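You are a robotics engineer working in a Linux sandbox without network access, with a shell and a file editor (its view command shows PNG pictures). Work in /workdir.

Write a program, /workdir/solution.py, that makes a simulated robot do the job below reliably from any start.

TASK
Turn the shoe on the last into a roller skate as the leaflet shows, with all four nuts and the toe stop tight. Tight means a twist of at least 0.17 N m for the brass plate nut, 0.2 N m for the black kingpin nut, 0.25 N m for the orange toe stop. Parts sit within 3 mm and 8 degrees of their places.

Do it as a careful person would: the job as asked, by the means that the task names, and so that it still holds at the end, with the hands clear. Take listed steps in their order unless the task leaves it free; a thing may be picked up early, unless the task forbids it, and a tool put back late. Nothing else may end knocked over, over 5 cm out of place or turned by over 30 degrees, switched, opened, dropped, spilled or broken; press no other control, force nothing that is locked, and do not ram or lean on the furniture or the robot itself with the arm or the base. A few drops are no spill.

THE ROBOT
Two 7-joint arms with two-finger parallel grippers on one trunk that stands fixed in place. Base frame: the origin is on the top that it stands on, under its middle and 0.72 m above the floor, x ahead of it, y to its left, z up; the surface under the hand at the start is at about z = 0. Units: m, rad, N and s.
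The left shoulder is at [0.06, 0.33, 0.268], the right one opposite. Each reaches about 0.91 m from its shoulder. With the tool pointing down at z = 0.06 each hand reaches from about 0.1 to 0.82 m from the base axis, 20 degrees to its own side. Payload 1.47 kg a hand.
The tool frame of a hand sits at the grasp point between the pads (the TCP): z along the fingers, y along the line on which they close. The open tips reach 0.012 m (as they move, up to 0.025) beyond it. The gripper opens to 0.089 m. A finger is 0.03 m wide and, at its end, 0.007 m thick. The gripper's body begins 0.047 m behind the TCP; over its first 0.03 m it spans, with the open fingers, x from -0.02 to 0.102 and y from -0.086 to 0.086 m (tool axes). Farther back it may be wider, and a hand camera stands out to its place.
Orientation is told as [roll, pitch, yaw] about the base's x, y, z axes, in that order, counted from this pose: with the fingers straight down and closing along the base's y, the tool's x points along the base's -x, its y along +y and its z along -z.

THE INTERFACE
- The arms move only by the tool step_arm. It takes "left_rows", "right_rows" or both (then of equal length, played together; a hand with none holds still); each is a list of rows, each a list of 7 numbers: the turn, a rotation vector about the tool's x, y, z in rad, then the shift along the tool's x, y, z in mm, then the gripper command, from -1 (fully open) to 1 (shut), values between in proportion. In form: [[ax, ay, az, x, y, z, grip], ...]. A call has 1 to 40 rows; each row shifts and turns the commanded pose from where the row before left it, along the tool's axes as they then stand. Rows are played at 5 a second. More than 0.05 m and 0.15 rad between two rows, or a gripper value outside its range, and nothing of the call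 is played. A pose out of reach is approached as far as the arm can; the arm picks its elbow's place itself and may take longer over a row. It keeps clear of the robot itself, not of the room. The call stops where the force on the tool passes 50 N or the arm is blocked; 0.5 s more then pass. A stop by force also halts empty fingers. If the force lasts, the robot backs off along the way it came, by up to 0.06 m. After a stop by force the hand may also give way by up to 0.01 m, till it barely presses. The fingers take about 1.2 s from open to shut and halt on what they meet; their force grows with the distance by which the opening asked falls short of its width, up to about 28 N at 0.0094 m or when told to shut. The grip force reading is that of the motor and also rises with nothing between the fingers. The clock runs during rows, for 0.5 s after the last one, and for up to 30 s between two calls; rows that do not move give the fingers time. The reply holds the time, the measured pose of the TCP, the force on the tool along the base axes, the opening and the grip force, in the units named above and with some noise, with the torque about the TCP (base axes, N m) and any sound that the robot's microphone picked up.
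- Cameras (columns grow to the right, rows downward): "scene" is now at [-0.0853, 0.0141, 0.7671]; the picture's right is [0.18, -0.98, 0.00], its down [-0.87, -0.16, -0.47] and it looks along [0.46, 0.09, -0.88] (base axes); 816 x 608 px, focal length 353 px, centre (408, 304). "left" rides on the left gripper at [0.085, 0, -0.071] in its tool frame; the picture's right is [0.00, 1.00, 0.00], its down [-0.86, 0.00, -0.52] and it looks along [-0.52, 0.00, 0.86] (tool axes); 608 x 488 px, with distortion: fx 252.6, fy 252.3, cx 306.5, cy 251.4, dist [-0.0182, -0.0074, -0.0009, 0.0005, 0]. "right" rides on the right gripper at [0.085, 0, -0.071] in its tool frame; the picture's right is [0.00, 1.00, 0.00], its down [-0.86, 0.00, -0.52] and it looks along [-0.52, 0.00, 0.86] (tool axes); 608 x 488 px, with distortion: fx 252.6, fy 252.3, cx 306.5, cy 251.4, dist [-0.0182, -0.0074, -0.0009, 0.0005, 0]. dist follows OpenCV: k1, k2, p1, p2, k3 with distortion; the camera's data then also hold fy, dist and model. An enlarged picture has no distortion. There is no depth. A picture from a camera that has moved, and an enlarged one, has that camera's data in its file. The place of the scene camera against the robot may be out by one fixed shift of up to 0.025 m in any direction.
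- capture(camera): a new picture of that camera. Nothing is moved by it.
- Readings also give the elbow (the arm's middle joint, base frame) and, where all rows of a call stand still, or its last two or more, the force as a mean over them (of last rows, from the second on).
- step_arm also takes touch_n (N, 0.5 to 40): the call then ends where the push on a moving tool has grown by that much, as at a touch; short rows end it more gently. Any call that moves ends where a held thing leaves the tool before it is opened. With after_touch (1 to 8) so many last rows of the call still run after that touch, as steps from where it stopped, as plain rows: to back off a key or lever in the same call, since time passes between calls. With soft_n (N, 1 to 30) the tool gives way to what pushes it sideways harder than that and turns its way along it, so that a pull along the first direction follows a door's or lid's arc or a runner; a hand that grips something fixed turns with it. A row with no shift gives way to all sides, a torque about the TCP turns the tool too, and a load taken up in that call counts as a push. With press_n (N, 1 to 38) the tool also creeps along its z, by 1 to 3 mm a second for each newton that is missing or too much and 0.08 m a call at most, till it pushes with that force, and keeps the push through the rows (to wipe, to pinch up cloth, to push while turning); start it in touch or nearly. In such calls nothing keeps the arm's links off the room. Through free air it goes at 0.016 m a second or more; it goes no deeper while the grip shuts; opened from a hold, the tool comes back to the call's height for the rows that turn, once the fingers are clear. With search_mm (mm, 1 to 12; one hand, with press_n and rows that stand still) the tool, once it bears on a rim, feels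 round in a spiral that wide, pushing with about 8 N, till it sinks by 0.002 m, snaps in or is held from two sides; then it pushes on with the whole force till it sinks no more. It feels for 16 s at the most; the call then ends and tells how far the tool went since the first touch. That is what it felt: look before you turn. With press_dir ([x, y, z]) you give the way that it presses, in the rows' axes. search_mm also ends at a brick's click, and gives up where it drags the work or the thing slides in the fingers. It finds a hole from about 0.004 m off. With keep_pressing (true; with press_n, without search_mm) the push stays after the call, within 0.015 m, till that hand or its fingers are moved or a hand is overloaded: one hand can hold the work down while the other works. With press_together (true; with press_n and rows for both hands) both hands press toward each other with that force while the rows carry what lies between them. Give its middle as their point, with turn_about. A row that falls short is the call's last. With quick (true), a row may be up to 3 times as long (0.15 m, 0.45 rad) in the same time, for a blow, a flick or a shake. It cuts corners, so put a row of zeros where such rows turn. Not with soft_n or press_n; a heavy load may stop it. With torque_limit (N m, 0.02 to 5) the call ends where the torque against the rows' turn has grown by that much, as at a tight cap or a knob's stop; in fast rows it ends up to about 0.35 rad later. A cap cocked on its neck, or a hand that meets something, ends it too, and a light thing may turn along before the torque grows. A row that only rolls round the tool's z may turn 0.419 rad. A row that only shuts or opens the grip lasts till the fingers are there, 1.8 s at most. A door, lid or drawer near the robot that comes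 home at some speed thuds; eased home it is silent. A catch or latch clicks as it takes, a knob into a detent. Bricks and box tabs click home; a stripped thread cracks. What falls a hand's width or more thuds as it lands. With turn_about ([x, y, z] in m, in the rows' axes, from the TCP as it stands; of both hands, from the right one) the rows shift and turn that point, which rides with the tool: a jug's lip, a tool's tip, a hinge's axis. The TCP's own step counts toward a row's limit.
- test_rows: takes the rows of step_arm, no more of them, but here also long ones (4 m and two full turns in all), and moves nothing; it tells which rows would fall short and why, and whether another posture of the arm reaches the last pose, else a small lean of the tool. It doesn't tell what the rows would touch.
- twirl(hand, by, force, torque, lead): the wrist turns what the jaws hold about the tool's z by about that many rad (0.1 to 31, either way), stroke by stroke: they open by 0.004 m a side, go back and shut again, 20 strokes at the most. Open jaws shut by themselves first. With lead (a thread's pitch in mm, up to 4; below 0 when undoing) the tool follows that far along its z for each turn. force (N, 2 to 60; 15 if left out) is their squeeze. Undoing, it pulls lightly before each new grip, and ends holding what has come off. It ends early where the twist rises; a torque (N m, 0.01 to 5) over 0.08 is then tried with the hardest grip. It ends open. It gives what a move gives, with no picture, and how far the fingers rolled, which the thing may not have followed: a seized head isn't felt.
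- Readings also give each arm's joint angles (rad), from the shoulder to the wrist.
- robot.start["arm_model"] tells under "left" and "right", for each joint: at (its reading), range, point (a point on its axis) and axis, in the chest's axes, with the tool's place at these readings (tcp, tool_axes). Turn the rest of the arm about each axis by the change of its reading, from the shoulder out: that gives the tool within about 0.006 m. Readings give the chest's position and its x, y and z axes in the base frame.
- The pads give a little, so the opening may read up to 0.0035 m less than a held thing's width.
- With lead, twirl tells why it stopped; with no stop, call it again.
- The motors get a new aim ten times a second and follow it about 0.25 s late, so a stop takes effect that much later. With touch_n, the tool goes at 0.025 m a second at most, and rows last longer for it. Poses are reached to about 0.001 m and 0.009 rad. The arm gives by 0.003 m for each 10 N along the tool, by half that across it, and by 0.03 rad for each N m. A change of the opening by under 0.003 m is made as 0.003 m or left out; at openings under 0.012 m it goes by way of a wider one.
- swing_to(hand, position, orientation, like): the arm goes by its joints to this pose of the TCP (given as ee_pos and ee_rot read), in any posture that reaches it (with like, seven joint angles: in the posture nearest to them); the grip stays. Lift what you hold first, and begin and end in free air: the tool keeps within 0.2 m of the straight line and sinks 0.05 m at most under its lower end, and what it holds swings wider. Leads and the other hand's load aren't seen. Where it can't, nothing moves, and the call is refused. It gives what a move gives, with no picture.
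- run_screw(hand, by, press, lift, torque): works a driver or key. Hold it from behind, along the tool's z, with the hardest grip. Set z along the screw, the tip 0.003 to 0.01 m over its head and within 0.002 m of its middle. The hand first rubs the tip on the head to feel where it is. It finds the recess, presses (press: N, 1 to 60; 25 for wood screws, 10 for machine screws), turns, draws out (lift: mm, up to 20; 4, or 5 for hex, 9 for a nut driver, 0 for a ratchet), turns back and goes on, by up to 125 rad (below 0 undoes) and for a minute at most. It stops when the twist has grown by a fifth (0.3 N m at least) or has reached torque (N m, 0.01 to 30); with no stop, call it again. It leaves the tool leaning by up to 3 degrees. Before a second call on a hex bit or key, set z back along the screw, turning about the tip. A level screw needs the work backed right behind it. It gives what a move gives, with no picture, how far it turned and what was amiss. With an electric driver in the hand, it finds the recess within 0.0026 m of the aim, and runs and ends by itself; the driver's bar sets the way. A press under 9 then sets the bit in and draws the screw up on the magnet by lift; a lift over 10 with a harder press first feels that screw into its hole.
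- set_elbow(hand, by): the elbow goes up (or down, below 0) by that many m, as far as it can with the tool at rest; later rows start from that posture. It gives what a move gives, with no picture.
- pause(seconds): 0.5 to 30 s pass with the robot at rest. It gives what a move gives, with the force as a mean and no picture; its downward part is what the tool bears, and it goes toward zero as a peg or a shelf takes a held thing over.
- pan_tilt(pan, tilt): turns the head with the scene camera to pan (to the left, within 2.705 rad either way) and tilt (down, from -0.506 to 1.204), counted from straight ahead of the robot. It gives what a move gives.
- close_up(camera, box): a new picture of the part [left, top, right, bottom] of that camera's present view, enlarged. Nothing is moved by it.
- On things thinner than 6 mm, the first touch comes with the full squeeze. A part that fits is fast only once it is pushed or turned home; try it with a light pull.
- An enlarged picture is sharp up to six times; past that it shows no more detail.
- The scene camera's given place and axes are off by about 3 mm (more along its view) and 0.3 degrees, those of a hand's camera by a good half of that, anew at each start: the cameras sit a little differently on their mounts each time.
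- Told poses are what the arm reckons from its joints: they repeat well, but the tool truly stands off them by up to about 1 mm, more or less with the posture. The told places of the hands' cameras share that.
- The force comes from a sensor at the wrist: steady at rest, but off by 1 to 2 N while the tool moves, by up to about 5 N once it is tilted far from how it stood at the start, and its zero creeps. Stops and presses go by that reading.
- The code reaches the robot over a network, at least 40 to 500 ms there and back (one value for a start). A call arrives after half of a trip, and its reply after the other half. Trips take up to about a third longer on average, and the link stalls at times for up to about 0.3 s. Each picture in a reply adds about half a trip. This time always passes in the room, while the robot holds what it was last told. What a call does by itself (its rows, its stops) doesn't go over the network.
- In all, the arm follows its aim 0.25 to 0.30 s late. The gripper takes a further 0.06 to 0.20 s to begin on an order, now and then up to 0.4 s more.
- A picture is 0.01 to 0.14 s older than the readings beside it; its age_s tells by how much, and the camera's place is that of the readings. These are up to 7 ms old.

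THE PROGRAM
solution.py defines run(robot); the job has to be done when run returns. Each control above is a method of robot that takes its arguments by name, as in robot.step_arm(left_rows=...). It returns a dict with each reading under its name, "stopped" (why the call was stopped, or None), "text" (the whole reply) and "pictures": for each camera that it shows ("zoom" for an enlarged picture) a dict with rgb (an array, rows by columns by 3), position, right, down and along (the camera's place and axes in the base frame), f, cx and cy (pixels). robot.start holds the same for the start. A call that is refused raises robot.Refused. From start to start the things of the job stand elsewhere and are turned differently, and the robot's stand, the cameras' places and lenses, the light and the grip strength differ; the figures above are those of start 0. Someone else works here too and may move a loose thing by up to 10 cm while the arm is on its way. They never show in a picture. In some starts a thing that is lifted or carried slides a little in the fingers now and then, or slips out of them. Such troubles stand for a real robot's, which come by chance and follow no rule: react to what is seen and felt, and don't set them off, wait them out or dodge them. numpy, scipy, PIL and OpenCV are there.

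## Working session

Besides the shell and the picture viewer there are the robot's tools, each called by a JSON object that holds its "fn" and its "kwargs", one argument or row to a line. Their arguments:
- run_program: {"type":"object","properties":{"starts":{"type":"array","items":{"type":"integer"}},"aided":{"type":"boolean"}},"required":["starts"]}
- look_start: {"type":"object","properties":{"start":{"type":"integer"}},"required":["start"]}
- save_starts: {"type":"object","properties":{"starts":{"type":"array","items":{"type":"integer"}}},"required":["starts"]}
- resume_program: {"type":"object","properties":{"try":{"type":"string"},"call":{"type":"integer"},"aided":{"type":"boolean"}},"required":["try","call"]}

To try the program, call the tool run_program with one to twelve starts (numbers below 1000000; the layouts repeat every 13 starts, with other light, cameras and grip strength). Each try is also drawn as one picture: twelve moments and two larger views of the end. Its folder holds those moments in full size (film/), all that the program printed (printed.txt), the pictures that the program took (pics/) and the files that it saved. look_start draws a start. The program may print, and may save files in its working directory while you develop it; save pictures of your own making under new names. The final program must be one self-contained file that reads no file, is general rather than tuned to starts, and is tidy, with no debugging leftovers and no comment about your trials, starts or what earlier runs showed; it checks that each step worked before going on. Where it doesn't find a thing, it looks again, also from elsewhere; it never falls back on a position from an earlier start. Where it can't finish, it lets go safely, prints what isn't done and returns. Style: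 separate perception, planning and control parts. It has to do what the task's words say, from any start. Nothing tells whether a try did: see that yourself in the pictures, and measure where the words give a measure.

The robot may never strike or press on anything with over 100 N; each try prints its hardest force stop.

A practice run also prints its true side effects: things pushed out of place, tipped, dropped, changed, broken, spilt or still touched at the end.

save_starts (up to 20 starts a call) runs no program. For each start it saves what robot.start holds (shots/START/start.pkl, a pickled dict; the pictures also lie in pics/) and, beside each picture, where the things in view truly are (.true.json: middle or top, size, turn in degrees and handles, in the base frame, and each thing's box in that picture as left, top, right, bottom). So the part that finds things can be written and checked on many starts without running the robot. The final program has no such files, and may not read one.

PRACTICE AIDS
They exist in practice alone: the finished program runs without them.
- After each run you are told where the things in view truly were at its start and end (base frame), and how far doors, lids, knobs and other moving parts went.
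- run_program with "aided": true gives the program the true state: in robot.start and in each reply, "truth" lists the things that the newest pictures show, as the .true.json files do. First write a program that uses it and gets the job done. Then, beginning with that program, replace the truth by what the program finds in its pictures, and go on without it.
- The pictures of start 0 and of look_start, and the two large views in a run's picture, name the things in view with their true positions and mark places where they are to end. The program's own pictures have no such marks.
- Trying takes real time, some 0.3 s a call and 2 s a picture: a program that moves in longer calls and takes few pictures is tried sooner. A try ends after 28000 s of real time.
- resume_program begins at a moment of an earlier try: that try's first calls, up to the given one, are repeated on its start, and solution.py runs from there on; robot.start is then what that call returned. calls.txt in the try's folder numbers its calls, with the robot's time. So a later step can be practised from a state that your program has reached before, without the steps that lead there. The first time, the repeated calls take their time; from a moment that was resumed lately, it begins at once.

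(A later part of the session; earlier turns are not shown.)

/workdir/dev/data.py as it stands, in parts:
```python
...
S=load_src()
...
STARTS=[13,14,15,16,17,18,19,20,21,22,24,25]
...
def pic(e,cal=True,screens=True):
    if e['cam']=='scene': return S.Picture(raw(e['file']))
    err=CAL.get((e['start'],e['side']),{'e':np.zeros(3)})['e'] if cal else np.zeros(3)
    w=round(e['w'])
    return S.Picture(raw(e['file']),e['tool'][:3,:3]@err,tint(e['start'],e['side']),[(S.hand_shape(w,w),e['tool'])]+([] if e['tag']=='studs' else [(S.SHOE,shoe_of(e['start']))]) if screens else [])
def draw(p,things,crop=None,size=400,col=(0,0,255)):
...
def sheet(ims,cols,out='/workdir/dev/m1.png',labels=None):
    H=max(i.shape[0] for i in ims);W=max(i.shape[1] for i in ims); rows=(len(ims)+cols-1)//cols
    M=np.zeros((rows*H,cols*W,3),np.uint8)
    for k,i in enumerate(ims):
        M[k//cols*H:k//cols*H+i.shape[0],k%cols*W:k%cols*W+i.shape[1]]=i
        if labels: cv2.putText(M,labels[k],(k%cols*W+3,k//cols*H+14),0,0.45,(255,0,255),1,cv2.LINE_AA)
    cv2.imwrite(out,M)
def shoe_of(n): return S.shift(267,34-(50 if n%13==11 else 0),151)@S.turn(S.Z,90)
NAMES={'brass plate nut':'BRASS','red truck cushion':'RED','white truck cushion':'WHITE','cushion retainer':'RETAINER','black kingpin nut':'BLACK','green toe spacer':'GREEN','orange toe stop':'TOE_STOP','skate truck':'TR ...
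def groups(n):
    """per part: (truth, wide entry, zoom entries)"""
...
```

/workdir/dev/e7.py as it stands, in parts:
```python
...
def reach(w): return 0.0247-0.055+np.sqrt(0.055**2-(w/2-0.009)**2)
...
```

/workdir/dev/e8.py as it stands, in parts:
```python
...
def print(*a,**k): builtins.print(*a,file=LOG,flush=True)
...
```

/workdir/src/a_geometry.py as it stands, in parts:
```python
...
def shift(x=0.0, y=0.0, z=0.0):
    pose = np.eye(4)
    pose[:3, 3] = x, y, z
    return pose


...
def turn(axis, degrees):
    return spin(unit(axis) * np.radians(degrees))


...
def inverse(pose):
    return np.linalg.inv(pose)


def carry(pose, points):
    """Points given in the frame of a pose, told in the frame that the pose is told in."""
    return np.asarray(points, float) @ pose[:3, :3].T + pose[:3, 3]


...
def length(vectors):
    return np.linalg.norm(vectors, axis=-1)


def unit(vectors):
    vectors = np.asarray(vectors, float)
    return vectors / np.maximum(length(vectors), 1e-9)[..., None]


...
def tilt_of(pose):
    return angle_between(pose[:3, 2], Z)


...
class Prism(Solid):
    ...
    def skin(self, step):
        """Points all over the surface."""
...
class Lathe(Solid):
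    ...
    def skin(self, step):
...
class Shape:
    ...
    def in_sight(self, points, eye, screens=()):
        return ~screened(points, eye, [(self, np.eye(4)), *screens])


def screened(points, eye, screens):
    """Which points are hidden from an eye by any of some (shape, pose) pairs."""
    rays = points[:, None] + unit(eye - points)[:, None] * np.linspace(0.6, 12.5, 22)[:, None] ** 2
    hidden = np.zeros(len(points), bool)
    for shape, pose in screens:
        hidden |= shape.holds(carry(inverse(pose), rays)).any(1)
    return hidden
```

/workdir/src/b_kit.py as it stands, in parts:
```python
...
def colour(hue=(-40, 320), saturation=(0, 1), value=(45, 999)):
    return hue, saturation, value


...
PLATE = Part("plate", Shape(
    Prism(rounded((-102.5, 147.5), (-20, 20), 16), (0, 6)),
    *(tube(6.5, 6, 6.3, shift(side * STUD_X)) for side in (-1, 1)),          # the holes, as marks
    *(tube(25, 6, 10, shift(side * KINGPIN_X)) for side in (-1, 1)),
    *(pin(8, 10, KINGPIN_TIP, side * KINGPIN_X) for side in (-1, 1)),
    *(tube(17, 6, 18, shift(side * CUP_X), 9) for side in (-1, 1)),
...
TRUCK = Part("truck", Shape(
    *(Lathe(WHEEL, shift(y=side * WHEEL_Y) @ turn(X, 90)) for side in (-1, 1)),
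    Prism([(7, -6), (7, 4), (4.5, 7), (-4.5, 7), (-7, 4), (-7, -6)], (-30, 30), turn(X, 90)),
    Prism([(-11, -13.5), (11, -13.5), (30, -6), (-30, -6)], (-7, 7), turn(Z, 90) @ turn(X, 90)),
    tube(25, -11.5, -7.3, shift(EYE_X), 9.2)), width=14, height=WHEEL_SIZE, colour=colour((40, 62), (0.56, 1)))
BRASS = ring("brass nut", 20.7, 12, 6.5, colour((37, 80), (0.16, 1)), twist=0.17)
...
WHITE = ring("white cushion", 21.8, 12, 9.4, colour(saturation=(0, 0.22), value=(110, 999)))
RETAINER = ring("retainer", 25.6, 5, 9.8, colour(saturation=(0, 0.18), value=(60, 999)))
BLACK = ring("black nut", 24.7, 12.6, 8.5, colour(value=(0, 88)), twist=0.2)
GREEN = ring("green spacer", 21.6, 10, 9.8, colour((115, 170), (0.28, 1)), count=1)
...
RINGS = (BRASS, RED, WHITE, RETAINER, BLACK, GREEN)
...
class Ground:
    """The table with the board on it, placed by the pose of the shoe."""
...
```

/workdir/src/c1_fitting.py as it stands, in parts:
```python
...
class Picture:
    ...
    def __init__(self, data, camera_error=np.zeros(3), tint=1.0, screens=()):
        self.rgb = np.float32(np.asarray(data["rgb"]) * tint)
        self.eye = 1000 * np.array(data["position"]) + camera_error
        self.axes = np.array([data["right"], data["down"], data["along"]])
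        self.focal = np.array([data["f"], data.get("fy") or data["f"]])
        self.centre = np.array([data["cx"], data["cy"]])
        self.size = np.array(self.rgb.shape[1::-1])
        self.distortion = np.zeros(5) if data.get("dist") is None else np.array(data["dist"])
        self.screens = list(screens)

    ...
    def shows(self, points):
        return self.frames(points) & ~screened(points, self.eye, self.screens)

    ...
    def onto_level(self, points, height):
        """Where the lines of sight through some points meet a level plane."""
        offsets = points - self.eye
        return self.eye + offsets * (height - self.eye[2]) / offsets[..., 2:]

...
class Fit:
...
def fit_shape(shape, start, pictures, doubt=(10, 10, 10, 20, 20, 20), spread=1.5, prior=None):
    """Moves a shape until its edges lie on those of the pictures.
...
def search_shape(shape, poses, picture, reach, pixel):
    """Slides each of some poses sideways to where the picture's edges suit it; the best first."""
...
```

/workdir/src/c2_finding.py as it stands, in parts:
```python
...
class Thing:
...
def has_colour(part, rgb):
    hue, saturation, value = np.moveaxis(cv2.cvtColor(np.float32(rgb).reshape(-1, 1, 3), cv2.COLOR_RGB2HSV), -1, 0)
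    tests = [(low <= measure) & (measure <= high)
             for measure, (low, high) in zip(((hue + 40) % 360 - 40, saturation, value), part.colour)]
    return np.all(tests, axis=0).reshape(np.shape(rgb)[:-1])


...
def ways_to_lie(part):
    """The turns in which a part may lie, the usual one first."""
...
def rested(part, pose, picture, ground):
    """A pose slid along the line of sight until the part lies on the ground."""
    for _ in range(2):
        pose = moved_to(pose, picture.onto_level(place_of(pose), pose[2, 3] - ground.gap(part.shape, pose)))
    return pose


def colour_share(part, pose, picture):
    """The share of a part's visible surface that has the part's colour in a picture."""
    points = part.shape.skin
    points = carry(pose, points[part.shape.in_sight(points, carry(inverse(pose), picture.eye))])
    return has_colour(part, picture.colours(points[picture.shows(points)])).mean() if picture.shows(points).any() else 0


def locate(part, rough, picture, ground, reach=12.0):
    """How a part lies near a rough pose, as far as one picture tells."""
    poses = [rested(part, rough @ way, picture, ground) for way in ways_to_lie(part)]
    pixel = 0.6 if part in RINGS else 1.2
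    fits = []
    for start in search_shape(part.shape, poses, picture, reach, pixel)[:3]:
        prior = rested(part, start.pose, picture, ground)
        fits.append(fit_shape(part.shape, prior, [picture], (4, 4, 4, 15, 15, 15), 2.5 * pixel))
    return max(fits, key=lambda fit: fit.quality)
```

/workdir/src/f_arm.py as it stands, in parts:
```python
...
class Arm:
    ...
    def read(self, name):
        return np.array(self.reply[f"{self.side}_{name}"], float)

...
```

View /workdir/dev/m1.png

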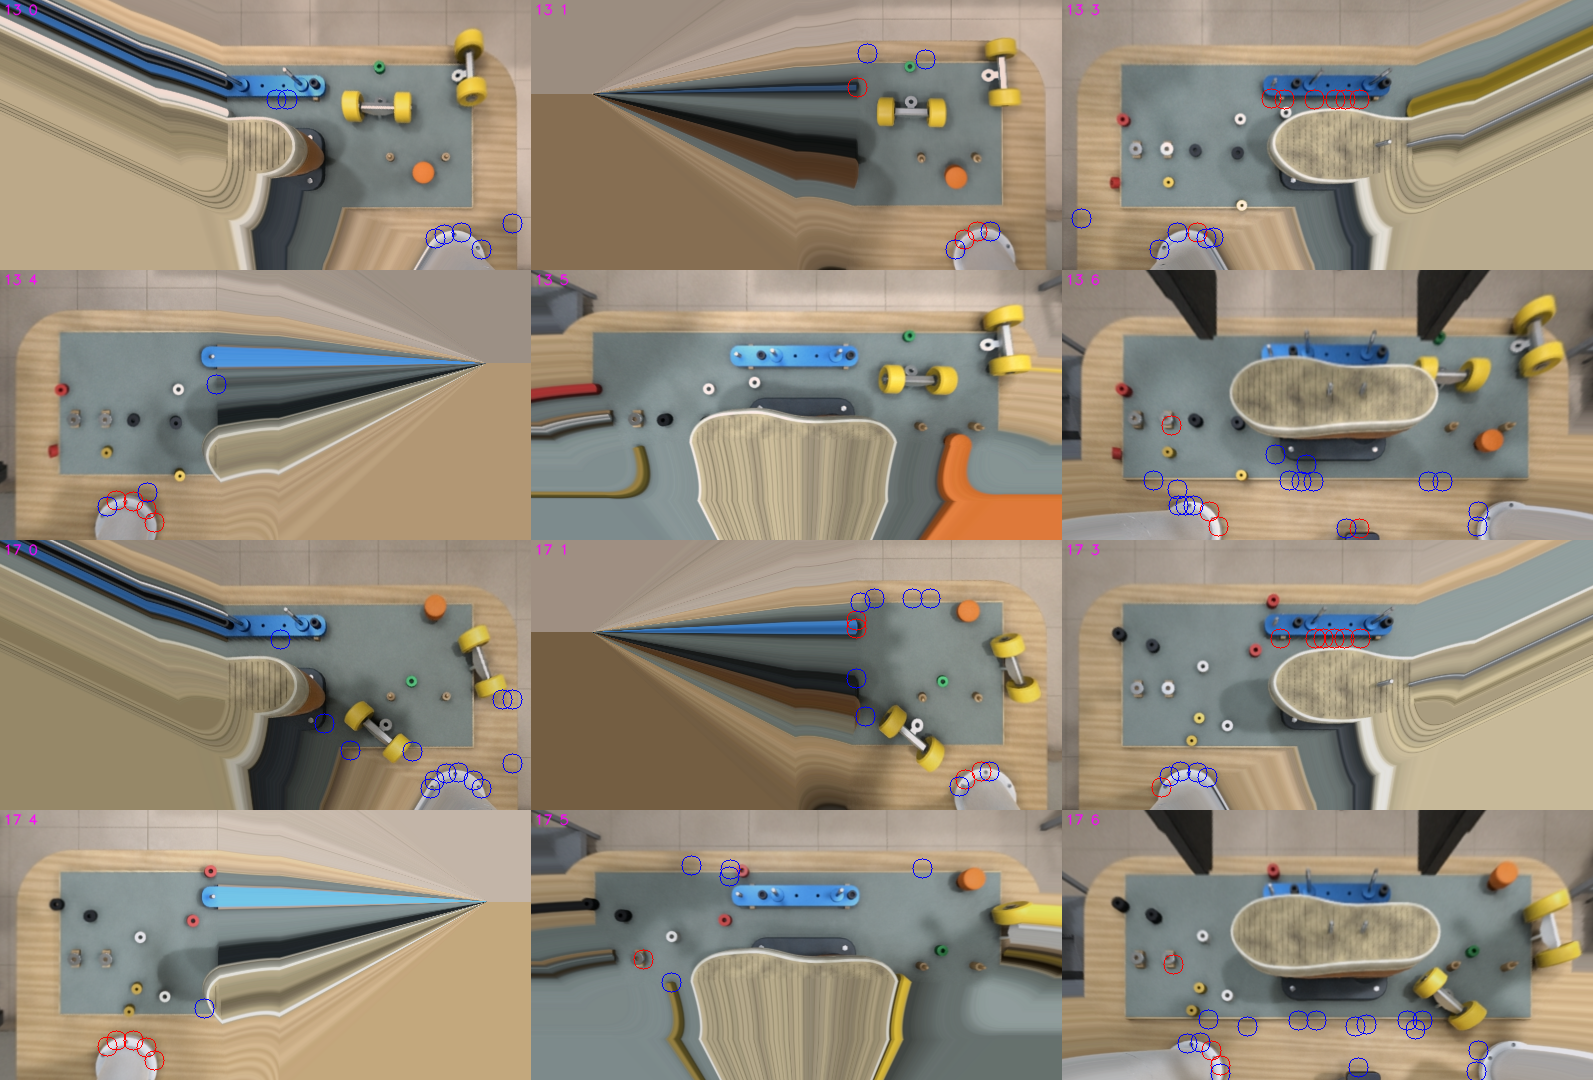

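```bash
cd /workdir && cat >> src/c2_finding.py <<'E'


def identify(spot, picture, ground):
    """The ring that lies at a spot, or None."""
    around = spot + [turn(Z, angle)[:3, 0] * radius for angle in range(0, 360, 15) for radius in (5, 7, 9)]
    colours, best, thing = picture.colours(around), LEAST_QUALITY, None
    for part in RINGS:
        if has_colour(part, colours).mean() > 0.25:
            fit = locate(part, shift(*spot), picture, ground, 8)
            score = fit.quality * min(1, colour_share(part, fit.pose, picture) / 0.6)
            if score > best:
                best, thing = score, Thing(part, fit.pose)
    return thing


LEAST_QUALITY = 0.36
E
cd dev; cat > t_id.py <<'E'
from data import *
np.set_printoptions(precision=1,suppress=True,linewidth=170)
rng=np.random.default_rng(0); ims=[];lab=[]; Q={}; tt=[]
for n in STARTS[int(sys.argv[1])::2]:
    g=S.Ground(shoe_of(n))
    for t,w,zs in groups(n):
        P=getattr(S,NAMES[t['name']]); c=np.array(t['centre'])*1000
        for k,e in enumerate(zs):
            p=pic(e); spot=p.onto_level(c,20)+(*rng.normal(0,2,2),0); t0=time.time()
            if P in S.RINGS:
                around = spot + [S.turn(S.Z, a)[:3, 0] * r for a in range(0, 360, 15) for r in (5, 7, 9)]; col=p.colours(around); res=[]
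                for R in S.RINGS:
                    if S.has_colour(R,col).mean()>0.25:
                        f=S.locate(R,S.shift(*spot),p,g,8); res.append((f.quality*min(1,S.colour_share(R,f.pose,p)/0.6),R,f))
                res.sort(key=lambda r:-r[0])
            else:
                f=S.locate(P,S.shift(*spot)@S.turn(S.Z,(t['yaw']+rng.normal(0,3))*(P is not S.TOE_STOP)),p,g,35 if P is S.PLATE else 16); res=[(f.quality,P,f)]
            tt.append(time.time()-t0)
            if not res: print(n,P.name,c,'nothing'); continue
            s,R,f=res[0]; tilt=S.tilt_of(f.pose); tilt=min(tilt,180-tilt) if P in S.RINGS else tilt
            cen=S.carry(f.pose,{S.TRUCK:(5.2,0,-.8),S.PLATE:(22.5,0,28)}.get(P,(0,0,0)))
            Q.setdefault(P.name,[]).append(s); tr=min(t['tilt'],180-t['tilt']) if P in S.RINGS else t['tilt']
            if R is not P or abs(tilt-tr)>6 or S.length(cen-c)>3.5 or (len(res)>1 and res[1][0]>s-0.1):
                print(n,k,P.name,c,t['tilt'],'->',[(r[1].name,round(r[0],2)) for r in res],cen-c,round(tilt))
                ims.append(draw(p,[(R.shape,f.pose)],1.5,240)); lab.append(f'{n} {k} {R.name} {tilt:.0f}/{t["tilt"]}')
for k,v in Q.items(): print(k,(100*np.sort(v)[:5]).round(),np.median(v).round(2))
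print('time',np.mean(tt),np.max(tt)); sheet(ims,8,f'm{1+int(sys.argv[1])}.png',labels=lab)
E
export OMP_NUM_THREADS=1 OPENBLAS_NUM_THREADS=1; python3 t_id.py 0 > /tmp/a0 2>&1 & python3 t_id.py 1 > /tmp/a1 2>&1; wait; cat /tmp/a0 /tmp/a1
```

```text
13 0 brass nut [175. 220.  17.] 0 -> [('brass nut', np.float64(0.71))] [ 1.2  1.1 -0. ] 6
13 0 black nut [280. 228.  17.] 0 -> [('black nut', np.float64(0.5)), ('retainer', np.float64(0.37))] [-1.1  0.5  5.7] 37
13 0 black nut [285. 313.  17.] 0 -> [('black nut', np.float64(0.55))] [1.7 2.  4.5] 22
13 0 brass nut [221. 366.  17.] 0 -> [('brass nut', np.float64(0.05))] [1.5 1.8 4.2] 23
13 1 brass nut [221. 366.  17.] 0 -> [('brass nut', np.float64(0.66))] [2.2 1.4 0.2] 17
13 1 retainer [287. 369.  21.] 0 -> [('retainer', np.float64(0.8)), ('white cushion', np.float64(0.7))] [ 1.1  1.7 -2.4] 1
13 1 retainer [287. 431.  21.] 0 -> [('retainer', np.float64(0.75)), ('white cushion', np.float64(0.67))] [ 1.2  1.7 -1.9] 2
13 red cushion [221. 477.  12.] nothing
13 0 toe stop [ 240. -265.   27.] 0 -> [('toe stop', np.float64(0.61))] [ 0.8 -1.3  6.6] 33
15 0 black nut [385. 230.  17.] 0 -> [('retainer', np.float64(0.42)), ('black nut', np.float64(0.25))] [-1.6  0.8  0.3] 27
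15 0 black nut [442. 349.  17.] 0 -> [('retainer', np.float64(0.39)), ('black nut', np.float64(0.13))] [-1.9  0.1 -4.6] 3
15 0 brass nut [364. 484.  10.] 90 -> [('brass nut', np.float64(0.61))] [-0.2 -3.9  1.3] 89
15 0 toe stop [ 420. -362.   27.] 0 -> [('toe stop', np.float64(0.73))] [-3.  -1.6  7.5] 34
15 1 green spacer [ 184. -127.   16.] 0 -> [('green spacer', np.float64(0.54)), ('black nut', np.float64(0.46))] [ 0.1 -0.1 -0.8] 0
17 0 black nut [373. 401.  17.] 0 -> [('black nut', np.float64(0.51)), ('retainer', np.float64(0.43))] [ 0.5 -0.9  1.6] 0
17 0 toe stop [ 442. -287.   27.] 0 -> [('toe stop', np.float64(0.74))] [-1.2  1.8  7.3] 34
19 0 white cushion [458. 289.  17.] 0 -> [('retainer', np.float64(0.54)), ('white cushion', np.float64(0.14))] [-1.2 -2.6  0.3] 40
19 0 black nut [196. 361.  17.] 0 -> [('black nut', np.float64(0.43)), ('retainer', np.float64(0.4))] [ 0.3 -0.1  1.3] 0
19 1 black nut [196. 361.  17.] 0 -> [('black nut', np.float64(0.62))] [-0.5 -0.1  5.2] 27
19 0 black nut [200. 460.  17.] 0 -> [('black nut', np.float64(0.46))] [-1.  -1.1  6.3] 38
19 0 toe stop [ 388. -346.   27.] 0 -> [('toe stop', np.float64(0.75))] [-0.5 -2.5  7.6] 35
21 0 white cushion [262. 304.  17.] 0 -> [('retainer', np.float64(0.46)), ('white cushion', np.float64(0.4))] [-0.4  0.3 -7.6] 12
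24 0 black nut [284. 188.  17.] 0 -> [('black nut', np.float64(0.62)), ('retainer', np.float64(0.23))] [1.4 1.1 4.9] 22
24 0 brass nut [205. 246.  17.] 0 -> [('brass nut', np.float64(0.09))] [1.2 1.8 3.1] 17
24 1 retainer [287. 381.  21.] 0 -> [('retainer', np.float64(0.73)), ('white cushion', np.float64(0.64))] [ 0.4  1.8 -1.3] 1
24 0 toe stop [ 381. -419.   27.] 0 -> [('toe stop', np.float64(0.77))] [-1.4 -1.6  3.1] 24
plate [78. 79. 79. 80. 81.] 0.82
white cushion [46. 54. 66. 70. 80.] 0.85
brass nut [ 0.  5.  9. 23. 35.] 0.61
black nut [39. 42. 43. 46. 48.] 0.59
retainer [71. 72. 73. 73. 75.] 0.85
red cushion [69. 69. 72. 74. 77.] 0.8
truck [72. 73. 73. 73. 74.] 0.78
toe stop [61. 73. 74. 75. 77.] 0.84
green spacer [54. 71. 72. 76. 76.] 0.77
time 0.1708847223009382 0.36461353302001953
14 0 black nut [180. 238.  17.] 0 -> [('black nut', np.float64(0.57)), ('retainer', np.float64(0.48))] [0.8 0.1 0.4] 1
14 1 black nut [180. 238.  17.] 0 -> [('black nut', np.float64(0.57)), ('retainer', np.float64(0.51))] [1.2 0.6 0.3] 0
14 0 toe stop [ 388. -340.   27.] 0 -> [('toe stop', np.float64(0.67))] [ 1.3 -1.7  7.3] 34
16 1 brass nut [463. -33.  17.] 0 -> [('brass nut', np.float64(0.58))] [1.5 0.4 0.7] 16
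16 0 white cushion [415. 449.  17.] 0 -> [('retainer', np.float64(0.44)), ('white cushion', np.float64(0.42)), ('black nut', np.float64(0.38))] [-1.6  0.1  3.6] 34
16 0 toe stop [ 296. -156.   27.] 0 -> [('toe stop', np.float64(0.69))] [-2.2 -1.4  7.1] 34
18 0 white cushion [175. 102.  17.] 0 -> [('retainer', np.float64(0.47)), ('white cushion', np.float64(0.38))] [ 0.2  0.4 -6.3] 1
18 0 black nut [431. 228.  17.] 0 -> [('black nut', np.float64(0.41))] [-1.4 -0.8  4.9] 24
18 0 black nut [264. 319.  17.] 0 -> [('retainer', np.float64(0.41)), ('black nut', np.float64(0.33))] [ 0.3  0.8 -3.4] 4
18 1 retainer [287. 431.  21.] 0 -> [('retainer', np.float64(0.76)), ('white cushion', np.float64(0.67))] [ 1.1  1.6 -2.3] 1
18 0 toe stop [ 215. -321.   27.] 0 -> [('toe stop', np.float64(0.7))] [-0.2 -2.5  7.2] 34
20 0 black nut [315. 266.  17.] 0 -> [('retainer', np.float64(0.44)), ('black nut', np.float64(0.27))] [ 0.4 -1.  -3.9] 1
20 0 white cushion [198. 277.  17.] 0 -> [('retainer', np.float64(0.53)), ('white cushion', np.float64(0.51))] [ 1.1 -1.3  2.6] 32
20 0 black nut [458. 413.  17.] 0 -> [('retainer', np.float64(0.45)), ('black nut', np.float64(0.19))] [ 0.3 -1.  -5.3] 1
20 0 toe stop [ 381. -236.   27.] 0 -> [('toe stop', np.float64(0.67))] [-2.   0.4  7.3] 35
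22 0 black nut [216. 302.  17.] 0 -> [('black nut', np.float64(0.48)), ('retainer', np.float64(0.39))] [-0.1 -0.9  1. ] 1
22 0 black nut [211. 421.  17.] 0 -> [('retainer', np.float64(0.46)), ('black nut', np.float64(0.13))] [ 0.  -0.8 -4.6] 3
22 0 toe stop [ 347. -161.   27.] 0 -> [('toe stop', np.float64(0.64))] [1.  0.9 4.3] 28
25 0 brass nut [371. 315.  17.] 0 -> [('brass nut', np.float64(0.07))] [-2.4 -1.8  4.3] 27
25 0 black nut [350. 414.  17.] 0 -> [('black nut', np.float64(0.56))] [-2.4 -2.   5.6] 26
25 1 retainer [287. 431.  21.] 0 -> [('retainer', np.float64(0.84)), ('white cushion', np.float64(0.73))] [-1.4 -2.8 -2.4] 1
25 0 toe stop [ 461. -261.   27.] 0 -> [('toe stop', np.float64(0.69))] [-2.3 -0.   7.3] 34
white cushion [44. 47. 53. 68. 70.] 0.85
plate [75. 75. 76. 79. 79.] 0.81
brass nut [ 7. 12. 34. 56. 58.] 0.62
black nut [41. 41. 44. 45. 46.] 0.56
red cushion [39. 45. 74. 77. 77.] 0.8
retainer [68. 70. 76. 77. 77.] 0.85
truck [69. 70. 71. 74. 74.] 0.78
toe stop [64. 67. 67. 69. 69.] 0.78
green spacer [65. 67. 67. 75. 76.] 0.79
time 0.16973842212132045 0.2940073013305664
```

```bash
cd /workdir && python3 - <<'E'
s=open('src/c2_finding.py').read()
a=s.index('def colour_share')
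s=s[:a]+'''def colour_share(part, pose, picture):
    """The share of a part's visible surface that has the part's colour, or is all glare."""
    points = part.shape.skin[::1 + len(part.shape.skin) // 400]
    points = carry(pose, points[part.shape.in_sight(points, carry(inverse(pose), picture.eye))])
    colours = picture.colours(points)
    suits = has_colour(part, colours) | ((colours / picture.tint).max(1) > 245) * (part is BRASS) * 0.7
    return np.sum(suits * picture.shows(points)) / max(picture.shows(points).sum(), 1)


def locate(part, rough, pictures, ground, reach=12.0):
    """How a part lies near a rough pose, by one picture or more."""
    last, pixel = pictures[-1], 0.6 if part in RINGS else 1.2
    poses = [rested(part, rough @ way, last, ground) for way in ways_to_lie(part)]
    starts = [(fit, (4, 4, 4, 15, 15, 15), 0.9) for fit in search_shape(part.shape, poses, last, reach, pixel)[:3]]
    if part not in (PLATE, TRUCK):
        starts += [(fit, (4, 4, 0.5, 0.3, 0.3, 1), 1.0) for fit in search_shape(part.shape, poses[:1], last, reach, pixel)]
    fits = []
    for start, doubt, trust in starts:
        fit = fit_shape(part.shape, rested(part, start.pose, last, ground), pictures, doubt, 2.5 * pixel)
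        if part not in (PLATE, TRUCK):
            fit.quality *= trust * np.mean([min(1, 0.3 + colour_share(part, fit.pose, picture)) for picture in pictures])
        fits.append(Fit(fit.pose, fit.quality * (1.25 if part in (BRASS, BLACK) else 1)))      # knurled rims
    return max(fits, key=lambda fit: fit.quality)


def identify(spot, pictures, ground):
    """The fits of the rings that a spot may be, by its colour."""
    around = spot + [turn(Z, angle)[:3, 0] * radius for angle in range(0, 360, 15) for radius in (5, 7, 9)]
    colours = np.concatenate([picture.colours(around) for picture in pictures])
    return {part: locate(part, shift(*spot), pictures, ground, 8)
            for part in RINGS if has_colour(part, colours).mean() > (0.2 if part is not BRASS else 0.03)}
'''
s=s.replace("suits = has_colour(part, colours) | ((colours / picture.tint).max(1) > 245) * (part is BRASS) * 0.7","suits = np.maximum(has_colour(part, colours), ((colours / picture.tint).max(1) > 245) * (part is BRASS) * 0.5)")
open('src/c2_finding.py','w').write(s)
s=open('src/c1_fitting.py').read()
s=s.replace('''        self.rgb = np.float32(np.asarray(data["rgb"]) * tint)''','''        self.rgb, self.tint = np.float32(np.asarray(data["rgb"]) * tint), tint''')
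open('src/c1_fitting.py','w').write(s)
s=open('src/b_kit.py').read()
s=s.replace("colour(value=(0, 88))","colour(saturation=(0, 0.45), value=(0, 112))").replace("colour(saturation=(0, 0.18), value=(60, 999))","colour(saturation=(0, 0.18), value=(72, 999))")
open('src/b_kit.py','w').write(s)
E
cd dev; cat > t_id.py <<'E'
from data import *
np.set_printoptions(precision=1,suppress=True,linewidth=170)
rng=np.random.default_rng(0); ims=[];lab=[]; Q={}; tt=[]
for n in STARTS[int(sys.argv[1])::2]:
    g=S.Ground(shoe_of(n))
    for t,w,zs in groups(n):
        P=getattr(S,NAMES[t['name']]); c=np.array(t['centre'])*1000
        if P in (S.PLATE,S.TRUCK): continue
        for k,es in enumerate([[e] for e in zs]+[zs]*(len(zs)>1)):
            ps=[pic(e) for e in es]; p=ps[-1]; spot=p.onto_level(c,20)+(*rng.normal(0,2,2),0); t0=time.time()
            res=S.identify(spot,ps,g) if P in S.RINGS else {P:S.locate(P,S.shift(*spot),ps,g,16)}
            res=sorted([(f.quality,R,f) for R,f in res.items()],key=lambda r:-r[0])
            tt.append(time.time()-t0)
            if not res: print(n,P.name,c,'nothing'); continue
            s,R,f=res[0]; tilt=S.tilt_of(f.pose); tilt=min(tilt,180-tilt) if P in S.RINGS else tilt
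            cen=f.pose[:3,3]
            Q.setdefault(P.name,[]).append(s); tr=min(t['tilt'],180-t['tilt']) if P in S.RINGS else t['tilt']
            if R is not P or abs(tilt-tr)>5 or S.length(cen-c)>3 or (len(res)>1 and res[1][0]>s-0.1):
                print(n,k,P.name,c,t['tilt'],'->',*[f'{r[1].name} {r[0]:.2f}' for r in res],cen-c,round(tilt))
                ims.append(draw(p,[(R.shape,f.pose)],1.5,240)); lab.append(f'{n} {k} {R.name} {tilt:.0f}/{t["tilt"]}')
for k,v in Q.items(): print(k,(100*np.sort(v)[:5]).round(),np.median(v).round(2))
print('time',np.mean(tt),np.max(tt)); sheet(ims,8,f'm{1+int(sys.argv[1])}.png',labels=lab)
E
export OMP_NUM_THREADS=1 OPENBLAS_NUM_THREADS=1; python3 t_id.py 0 > /tmp/a0 2>&1 & python3 t_id.py 1 > /tmp/a1 2>&1; wait; cat /tmp/a0 /tmp/a1
```

```text
13 0 brass nut [175. 220.  17.] 0 -> brass nut 0.80 [1.1 1.  0.3] 5
13 0 black nut [280. 228.  17.] 0 -> black nut 0.56 [-1.1  0.5  5.8] 37
13 1 retainer [287. 369.  21.] 0 -> retainer 0.72 white cushion 0.63 [ 0.4  0.8 -0.2] 0
13 red cushion [221. 477.  12.] nothing
13 2 red cushion [221. 477.  12.] 41 -> red cushion 0.13 brass nut 0.11 [ 3.1 -2.1  9.6] 37
13 0 toe stop [ 240. -265.   27.] 0 -> toe stop 0.61 [ 1.  -1.3  7.5] 34
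13 2 toe stop [ 240. -265.   27.] 0 -> toe stop 0.61 [2.8 1.4 3.9] 35
15 0 black nut [385. 230.  17.] 0 -> black nut 0.49 [-2.9  0.3  5.2] 31
15 0 black nut [442. 349.  17.] 0 -> black nut 0.53 [-3.8 -0.1  5.4] 23
15 0 white cushion [332. 369.  17.] 0 -> white cushion 0.72 retainer 0.46 [-1.2  0.5  2.8] 1
15 0 toe stop [ 420. -362.   27.] 0 -> toe stop 0.63 [-3.  -1.6  7.4] 34
17 0 retainer [287. 369.  21.] 0 -> retainer 0.79 white cushion 0.58 [ 0.6 -0.6 -3. ] 2
17 0 retainer [287. 431.  21.] 0 -> retainer 0.80 white cushion 0.39 [ 0.6 -0.8 -2.9] 3
17 0 toe stop [ 442. -287.   27.] 0 -> toe stop 0.67 [-2.5 -0.3  7.6] 36
17 2 toe stop [ 442. -287.   27.] 0 -> toe stop 0.64 [-0.8 -2.3  6.7] 39
19 0 red cushion [367. 153.  17.] 0 -> red cushion 0.62 black nut 0.52 [-0.7 -1.1  2.6] 0
19 0 white cushion [294. 236.  17.] 0 -> white cushion 0.65 retainer 0.49 black nut 0.46 [-0.6 -0.9  3. ] 0
19 0 white cushion [458. 289.  17.] 0 -> retainer 0.46 white cushion 0.32 [-1.2 -2.6  0.3] 40
19 0 brass nut [384. 292.  17.] 0 -> brass nut 0.36 [-1.2 -2.5  5.5] 36
19 0 toe stop [ 388. -346.   27.] 0 -> toe stop 0.65 [ 0.7 -2.7  7.3] 35
21 0 brass nut [176. 154.  17.] 0 -> brass nut 0.26 [-0.9  2.4  5.5] 35
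21 0 white cushion [262. 304.  17.] 0 -> white cushion 0.48 retainer 0.42 [-0.8 -0.1  0. ] 0
24 0 black nut [284. 188.  17.] 0 -> black nut 0.74 [1.6 1.1 4.7] 21
24 0 toe stop [ 381. -419.   27.] 0 -> toe stop 0.69 [-1.4 -1.6  3.4] 24
24 2 toe stop [ 381. -419.   27.] 0 -> toe stop 0.58 [-1.6 -1.1 -0.5] 22
white cushion [46. 48. 53. 62. 63.] 0.76
brass nut [26. 33. 36. 39. 43.] 0.72
black nut [49. 52. 53. 53. 56.] 0.74
retainer [62. 68. 68. 68. 68.] 0.73
red cushion [13. 62. 62. 68. 69.] 0.77
toe stop [55. 56. 58. 61. 61.] 0.68
green spacer [49. 58. 60. 65. 65.] 0.7
time 0.24834091273637918 0.7770700454711914
14 1 retainer [287. 369.  21.] 0 -> retainer 0.76 white cushion 0.72 [-0.  -1.5 -2.4] 0
14 1 retainer [287. 431.  21.] 0 -> retainer 0.78 white cushion 0.70 [ 0.4 -0.8 -0.4] 0
14 0 toe stop [ 388. -340.   27.] 0 -> toe stop 0.66 [ 0.4 -2.1  7.8] 34
16 0 white cushion [415. 449.  17.] 0 -> white cushion 0.46 black nut 0.44 retainer 0.42 [-0.5 -0.4  1.5] 1
16 0 toe stop [ 296. -156.   27.] 0 -> toe stop 0.61 [-2.2 -1.4  7. ] 34
18 0 white cushion [175. 102.  17.] 0 -> black nut 0.53 retainer 0.46 white cushion 0.42 [1.1 0.7 0.3] 0
18 0 black nut [431. 228.  17.] 0 -> black nut 0.60 [-1.4 -0.9  4.9] 24
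18 0 black nut [264. 319.  17.] 0 -> black nut 0.56 [-0.9  0.3  4.8] 34
18 1 retainer [287. 369.  21.] 0 -> retainer 0.72 white cushion 0.58 [ 1.7  1.3 -2.3] 1
18 0 toe stop [ 215. -321.   27.] 0 -> toe stop 0.63 [-0.3 -2.5  7.3] 34
20 0 black nut [315. 266.  17.] 0 -> black nut 0.52 retainer 0.44 [-0.1 -1.4  0.3] 0
20 0 white cushion [198. 277.  17.] 0 -> retainer 0.49 white cushion 0.48 black nut 0.43 [ 0.4 -0.8 -3.5] 0
20 0 toe stop [ 381. -236.   27.] 0 -> toe stop 0.63 [-1.2 -2.6  7.2] 35
22 1 retainer [287. 369.  21.] 0 -> retainer 0.70 white cushion 0.58 [ 1.1 -0.1 -3.2] 1
22 0 toe stop [ 347. -161.   27.] 0 -> toe stop 0.53 [1.  0.9 4.4] 28
25 0 red cushion [360.  29.  17.] 0 -> red cushion 0.76 [-0.7  0.4 -2.8] 5
25 1 retainer [287. 369.  21.] 0 -> retainer 0.74 white cushion 0.63 black nut 0.44 [-0.8 -2.6 -2.3] 1
25 1 retainer [287. 431.  21.] 0 -> retainer 0.75 white cushion 0.70 [-0.8 -1.9 -0.4] 0
25 0 toe stop [ 461. -261.   27.] 0 -> toe stop 0.64 [ 0.1 -2.3  6.9] 34
white cushion [46. 49. 53. 59. 61.] 0.78
brass nut [29. 34. 43. 62. 64.] 0.72
black nut [48. 52. 55. 56. 60.] 0.71
red cushion [36. 42. 44. 57. 66.] 0.75
retainer [60. 69. 70. 70. 70.] 0.75
toe stop [53. 54. 55. 56. 56.] 0.63
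green spacer [54. 58. 61. 64. 67.] 0.74
time 0.2356715526395631 0.6327111721038818
```

View /workdir/dev/m1.png

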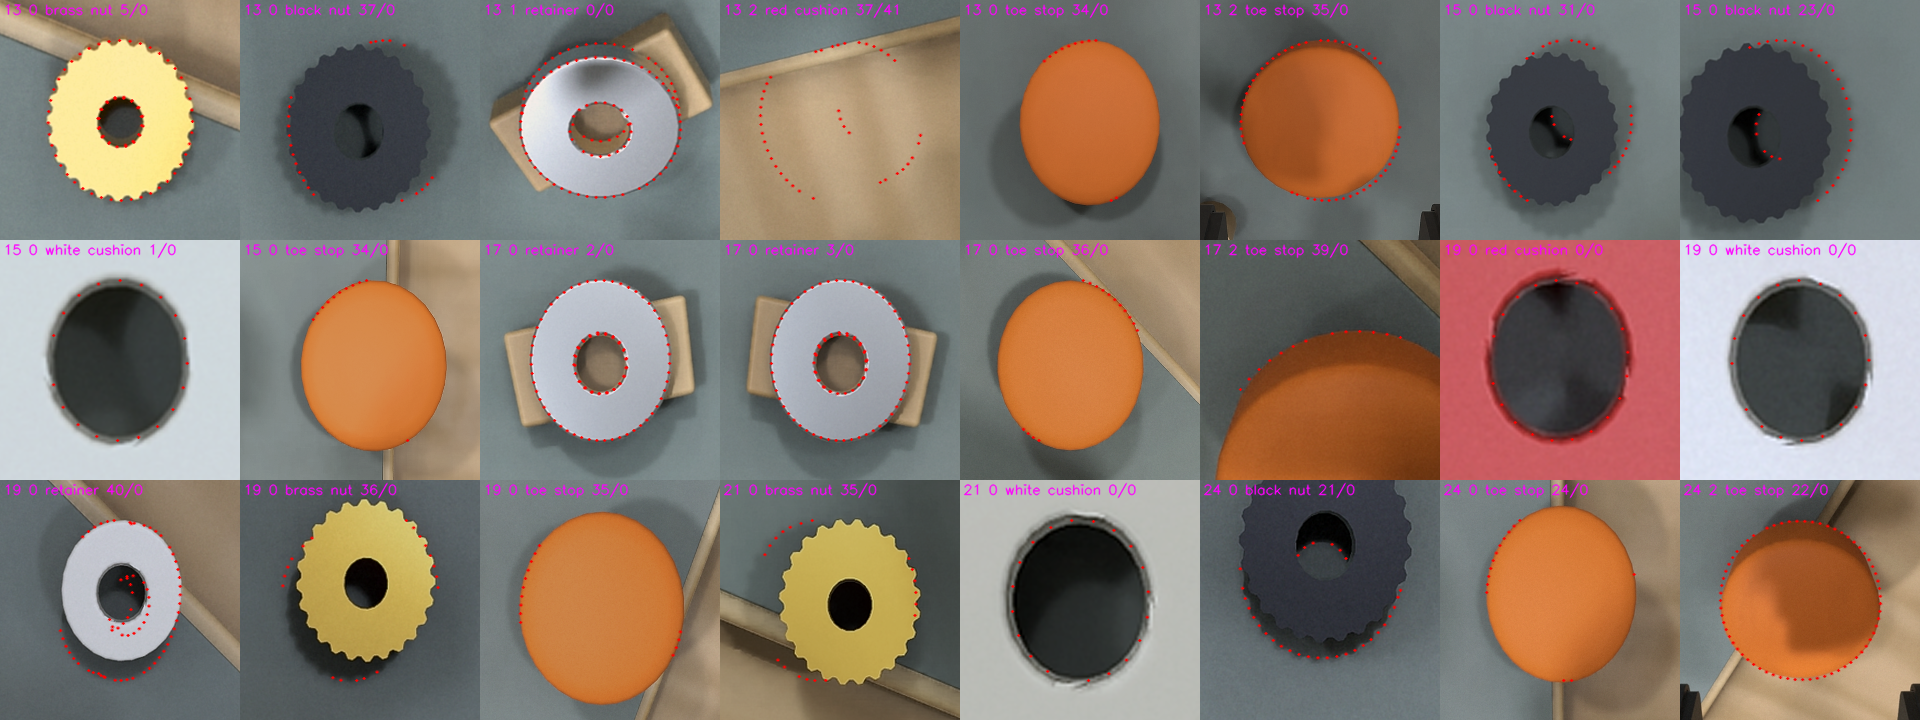

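```bash
cd /workdir && python3 - <<'E'
s=open('src/a_geometry.py').read()
s=s.replace('''    rays = points[:, None] + unit(eye - points)[:, None] * np.linspace(0.6, 12.5, 22)[:, None] ** 2
''','''    reach = np.minimum(np.linspace(0.6, 12.5, 22) ** 2, length(eye - points)[:, None] - 35)
    rays = points[:, None] + unit(eye - points)[:, None] * reach[..., None]
''')
open('src/a_geometry.py','w').write(s)
E
cd dev; export OMP_NUM_THREADS=1 OPENBLAS_NUM_THREADS=1; python3 t_id.py 0 > /tmp/a0 2>&1 & python3 t_id.py 1 > /tmp/a1 2>&1; wait; cat /tmp/a0 /tmp/a1
```

```text
13 0 brass nut [175. 220.  17.] 0 -> brass nut 0.80 [1.1 1.  0.3] 5
13 red cushion [221. 477.  12.] nothing
13 2 red cushion [221. 477.  12.] 41 -> red cushion 0.17 brass nut 0.08 [0.2 0.9 5.2] 0
15 0 green spacer [ 184. -127.   16.] 0 -> green spacer 0.78 [-0.1 -0.2 -3.7] 2
17 0 retainer [287. 369.  21.] 0 -> retainer 0.79 white cushion 0.64 [ 0.6 -0.6 -3. ] 2
17 0 retainer [287. 431.  21.] 0 -> retainer 0.80 white cushion 0.62 [ 0.6 -0.8 -2.9] 3
21 0 black nut [478. 209.  12.] 90 -> black nut 0.82 brass nut 0.28 [-1.2 -0.3  3. ] 90
21 0 green spacer [ 279. -269.   16.] 0 -> green spacer 0.76 black nut 0.45 [-0.3 -1.  -3. ] 2
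white cushion [60. 62. 64. 65. 66.] 0.84
brass nut [66. 73. 74. 74. 75.] 0.81
black nut [59. 60. 62. 62. 62.] 0.7
retainer [62. 68. 68. 68. 68.] 0.73
red cushion [17. 66. 69. 69. 70.] 0.79
toe stop [73. 74. 74. 76. 78.] 0.81
green spacer [50. 61. 65. 68. 68.] 0.71
time 0.27878013482460606 0.9031422138214111
18 1 retainer [287. 369.  21.] 0 -> retainer 0.72 white cushion 0.45 [ 1.7  1.3 -2.3] 1
18 1 red cushion [235. 478.  12.] 38 -> red cushion 0.69 [ 0.8  2.2 -2.6] 39
20 0 retainer [287. 369.  21.] 0 -> retainer 0.81 black nut 0.71 white cushion 0.68 [ 0.6 -1.1 -0.2] 0
22 1 retainer [287. 369.  21.] 0 -> retainer 0.70 white cushion 0.47 [ 1.1 -0.1 -3.2] 1
22 1 retainer [287. 431.  21.] 0 -> retainer 0.69 black nut 0.61 [-0.2 -1.  -0.2] 0
22 0 green spacer [ 241. -321.   16.] 0 -> green spacer 0.78 [ 0.2 -0.6 -3.1] 2
25 0 red cushion [360.  29.  17.] 0 -> red cushion 0.76 [-0.7  0.4 -2.8] 5
25 1 retainer [287. 369.  21.] 0 -> retainer 0.74 black nut 0.48 white cushion 0.46 [-0.8 -2.6 -2.3] 1
white cushion [63. 67. 74. 78. 79.] 0.87
brass nut [65. 69. 71. 71. 72.] 0.82
black nut [55. 57. 60. 61. 61.] 0.67
red cushion [48. 53. 60. 66. 68.] 0.77
retainer [60. 69. 70. 70. 70.] 0.75
toe stop [75. 79. 79. 80. 80.] 0.83
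green spacer [58. 61. 67. 70. 72.] 0.76
time 0.26465258320558416 0.6970593929290771
```

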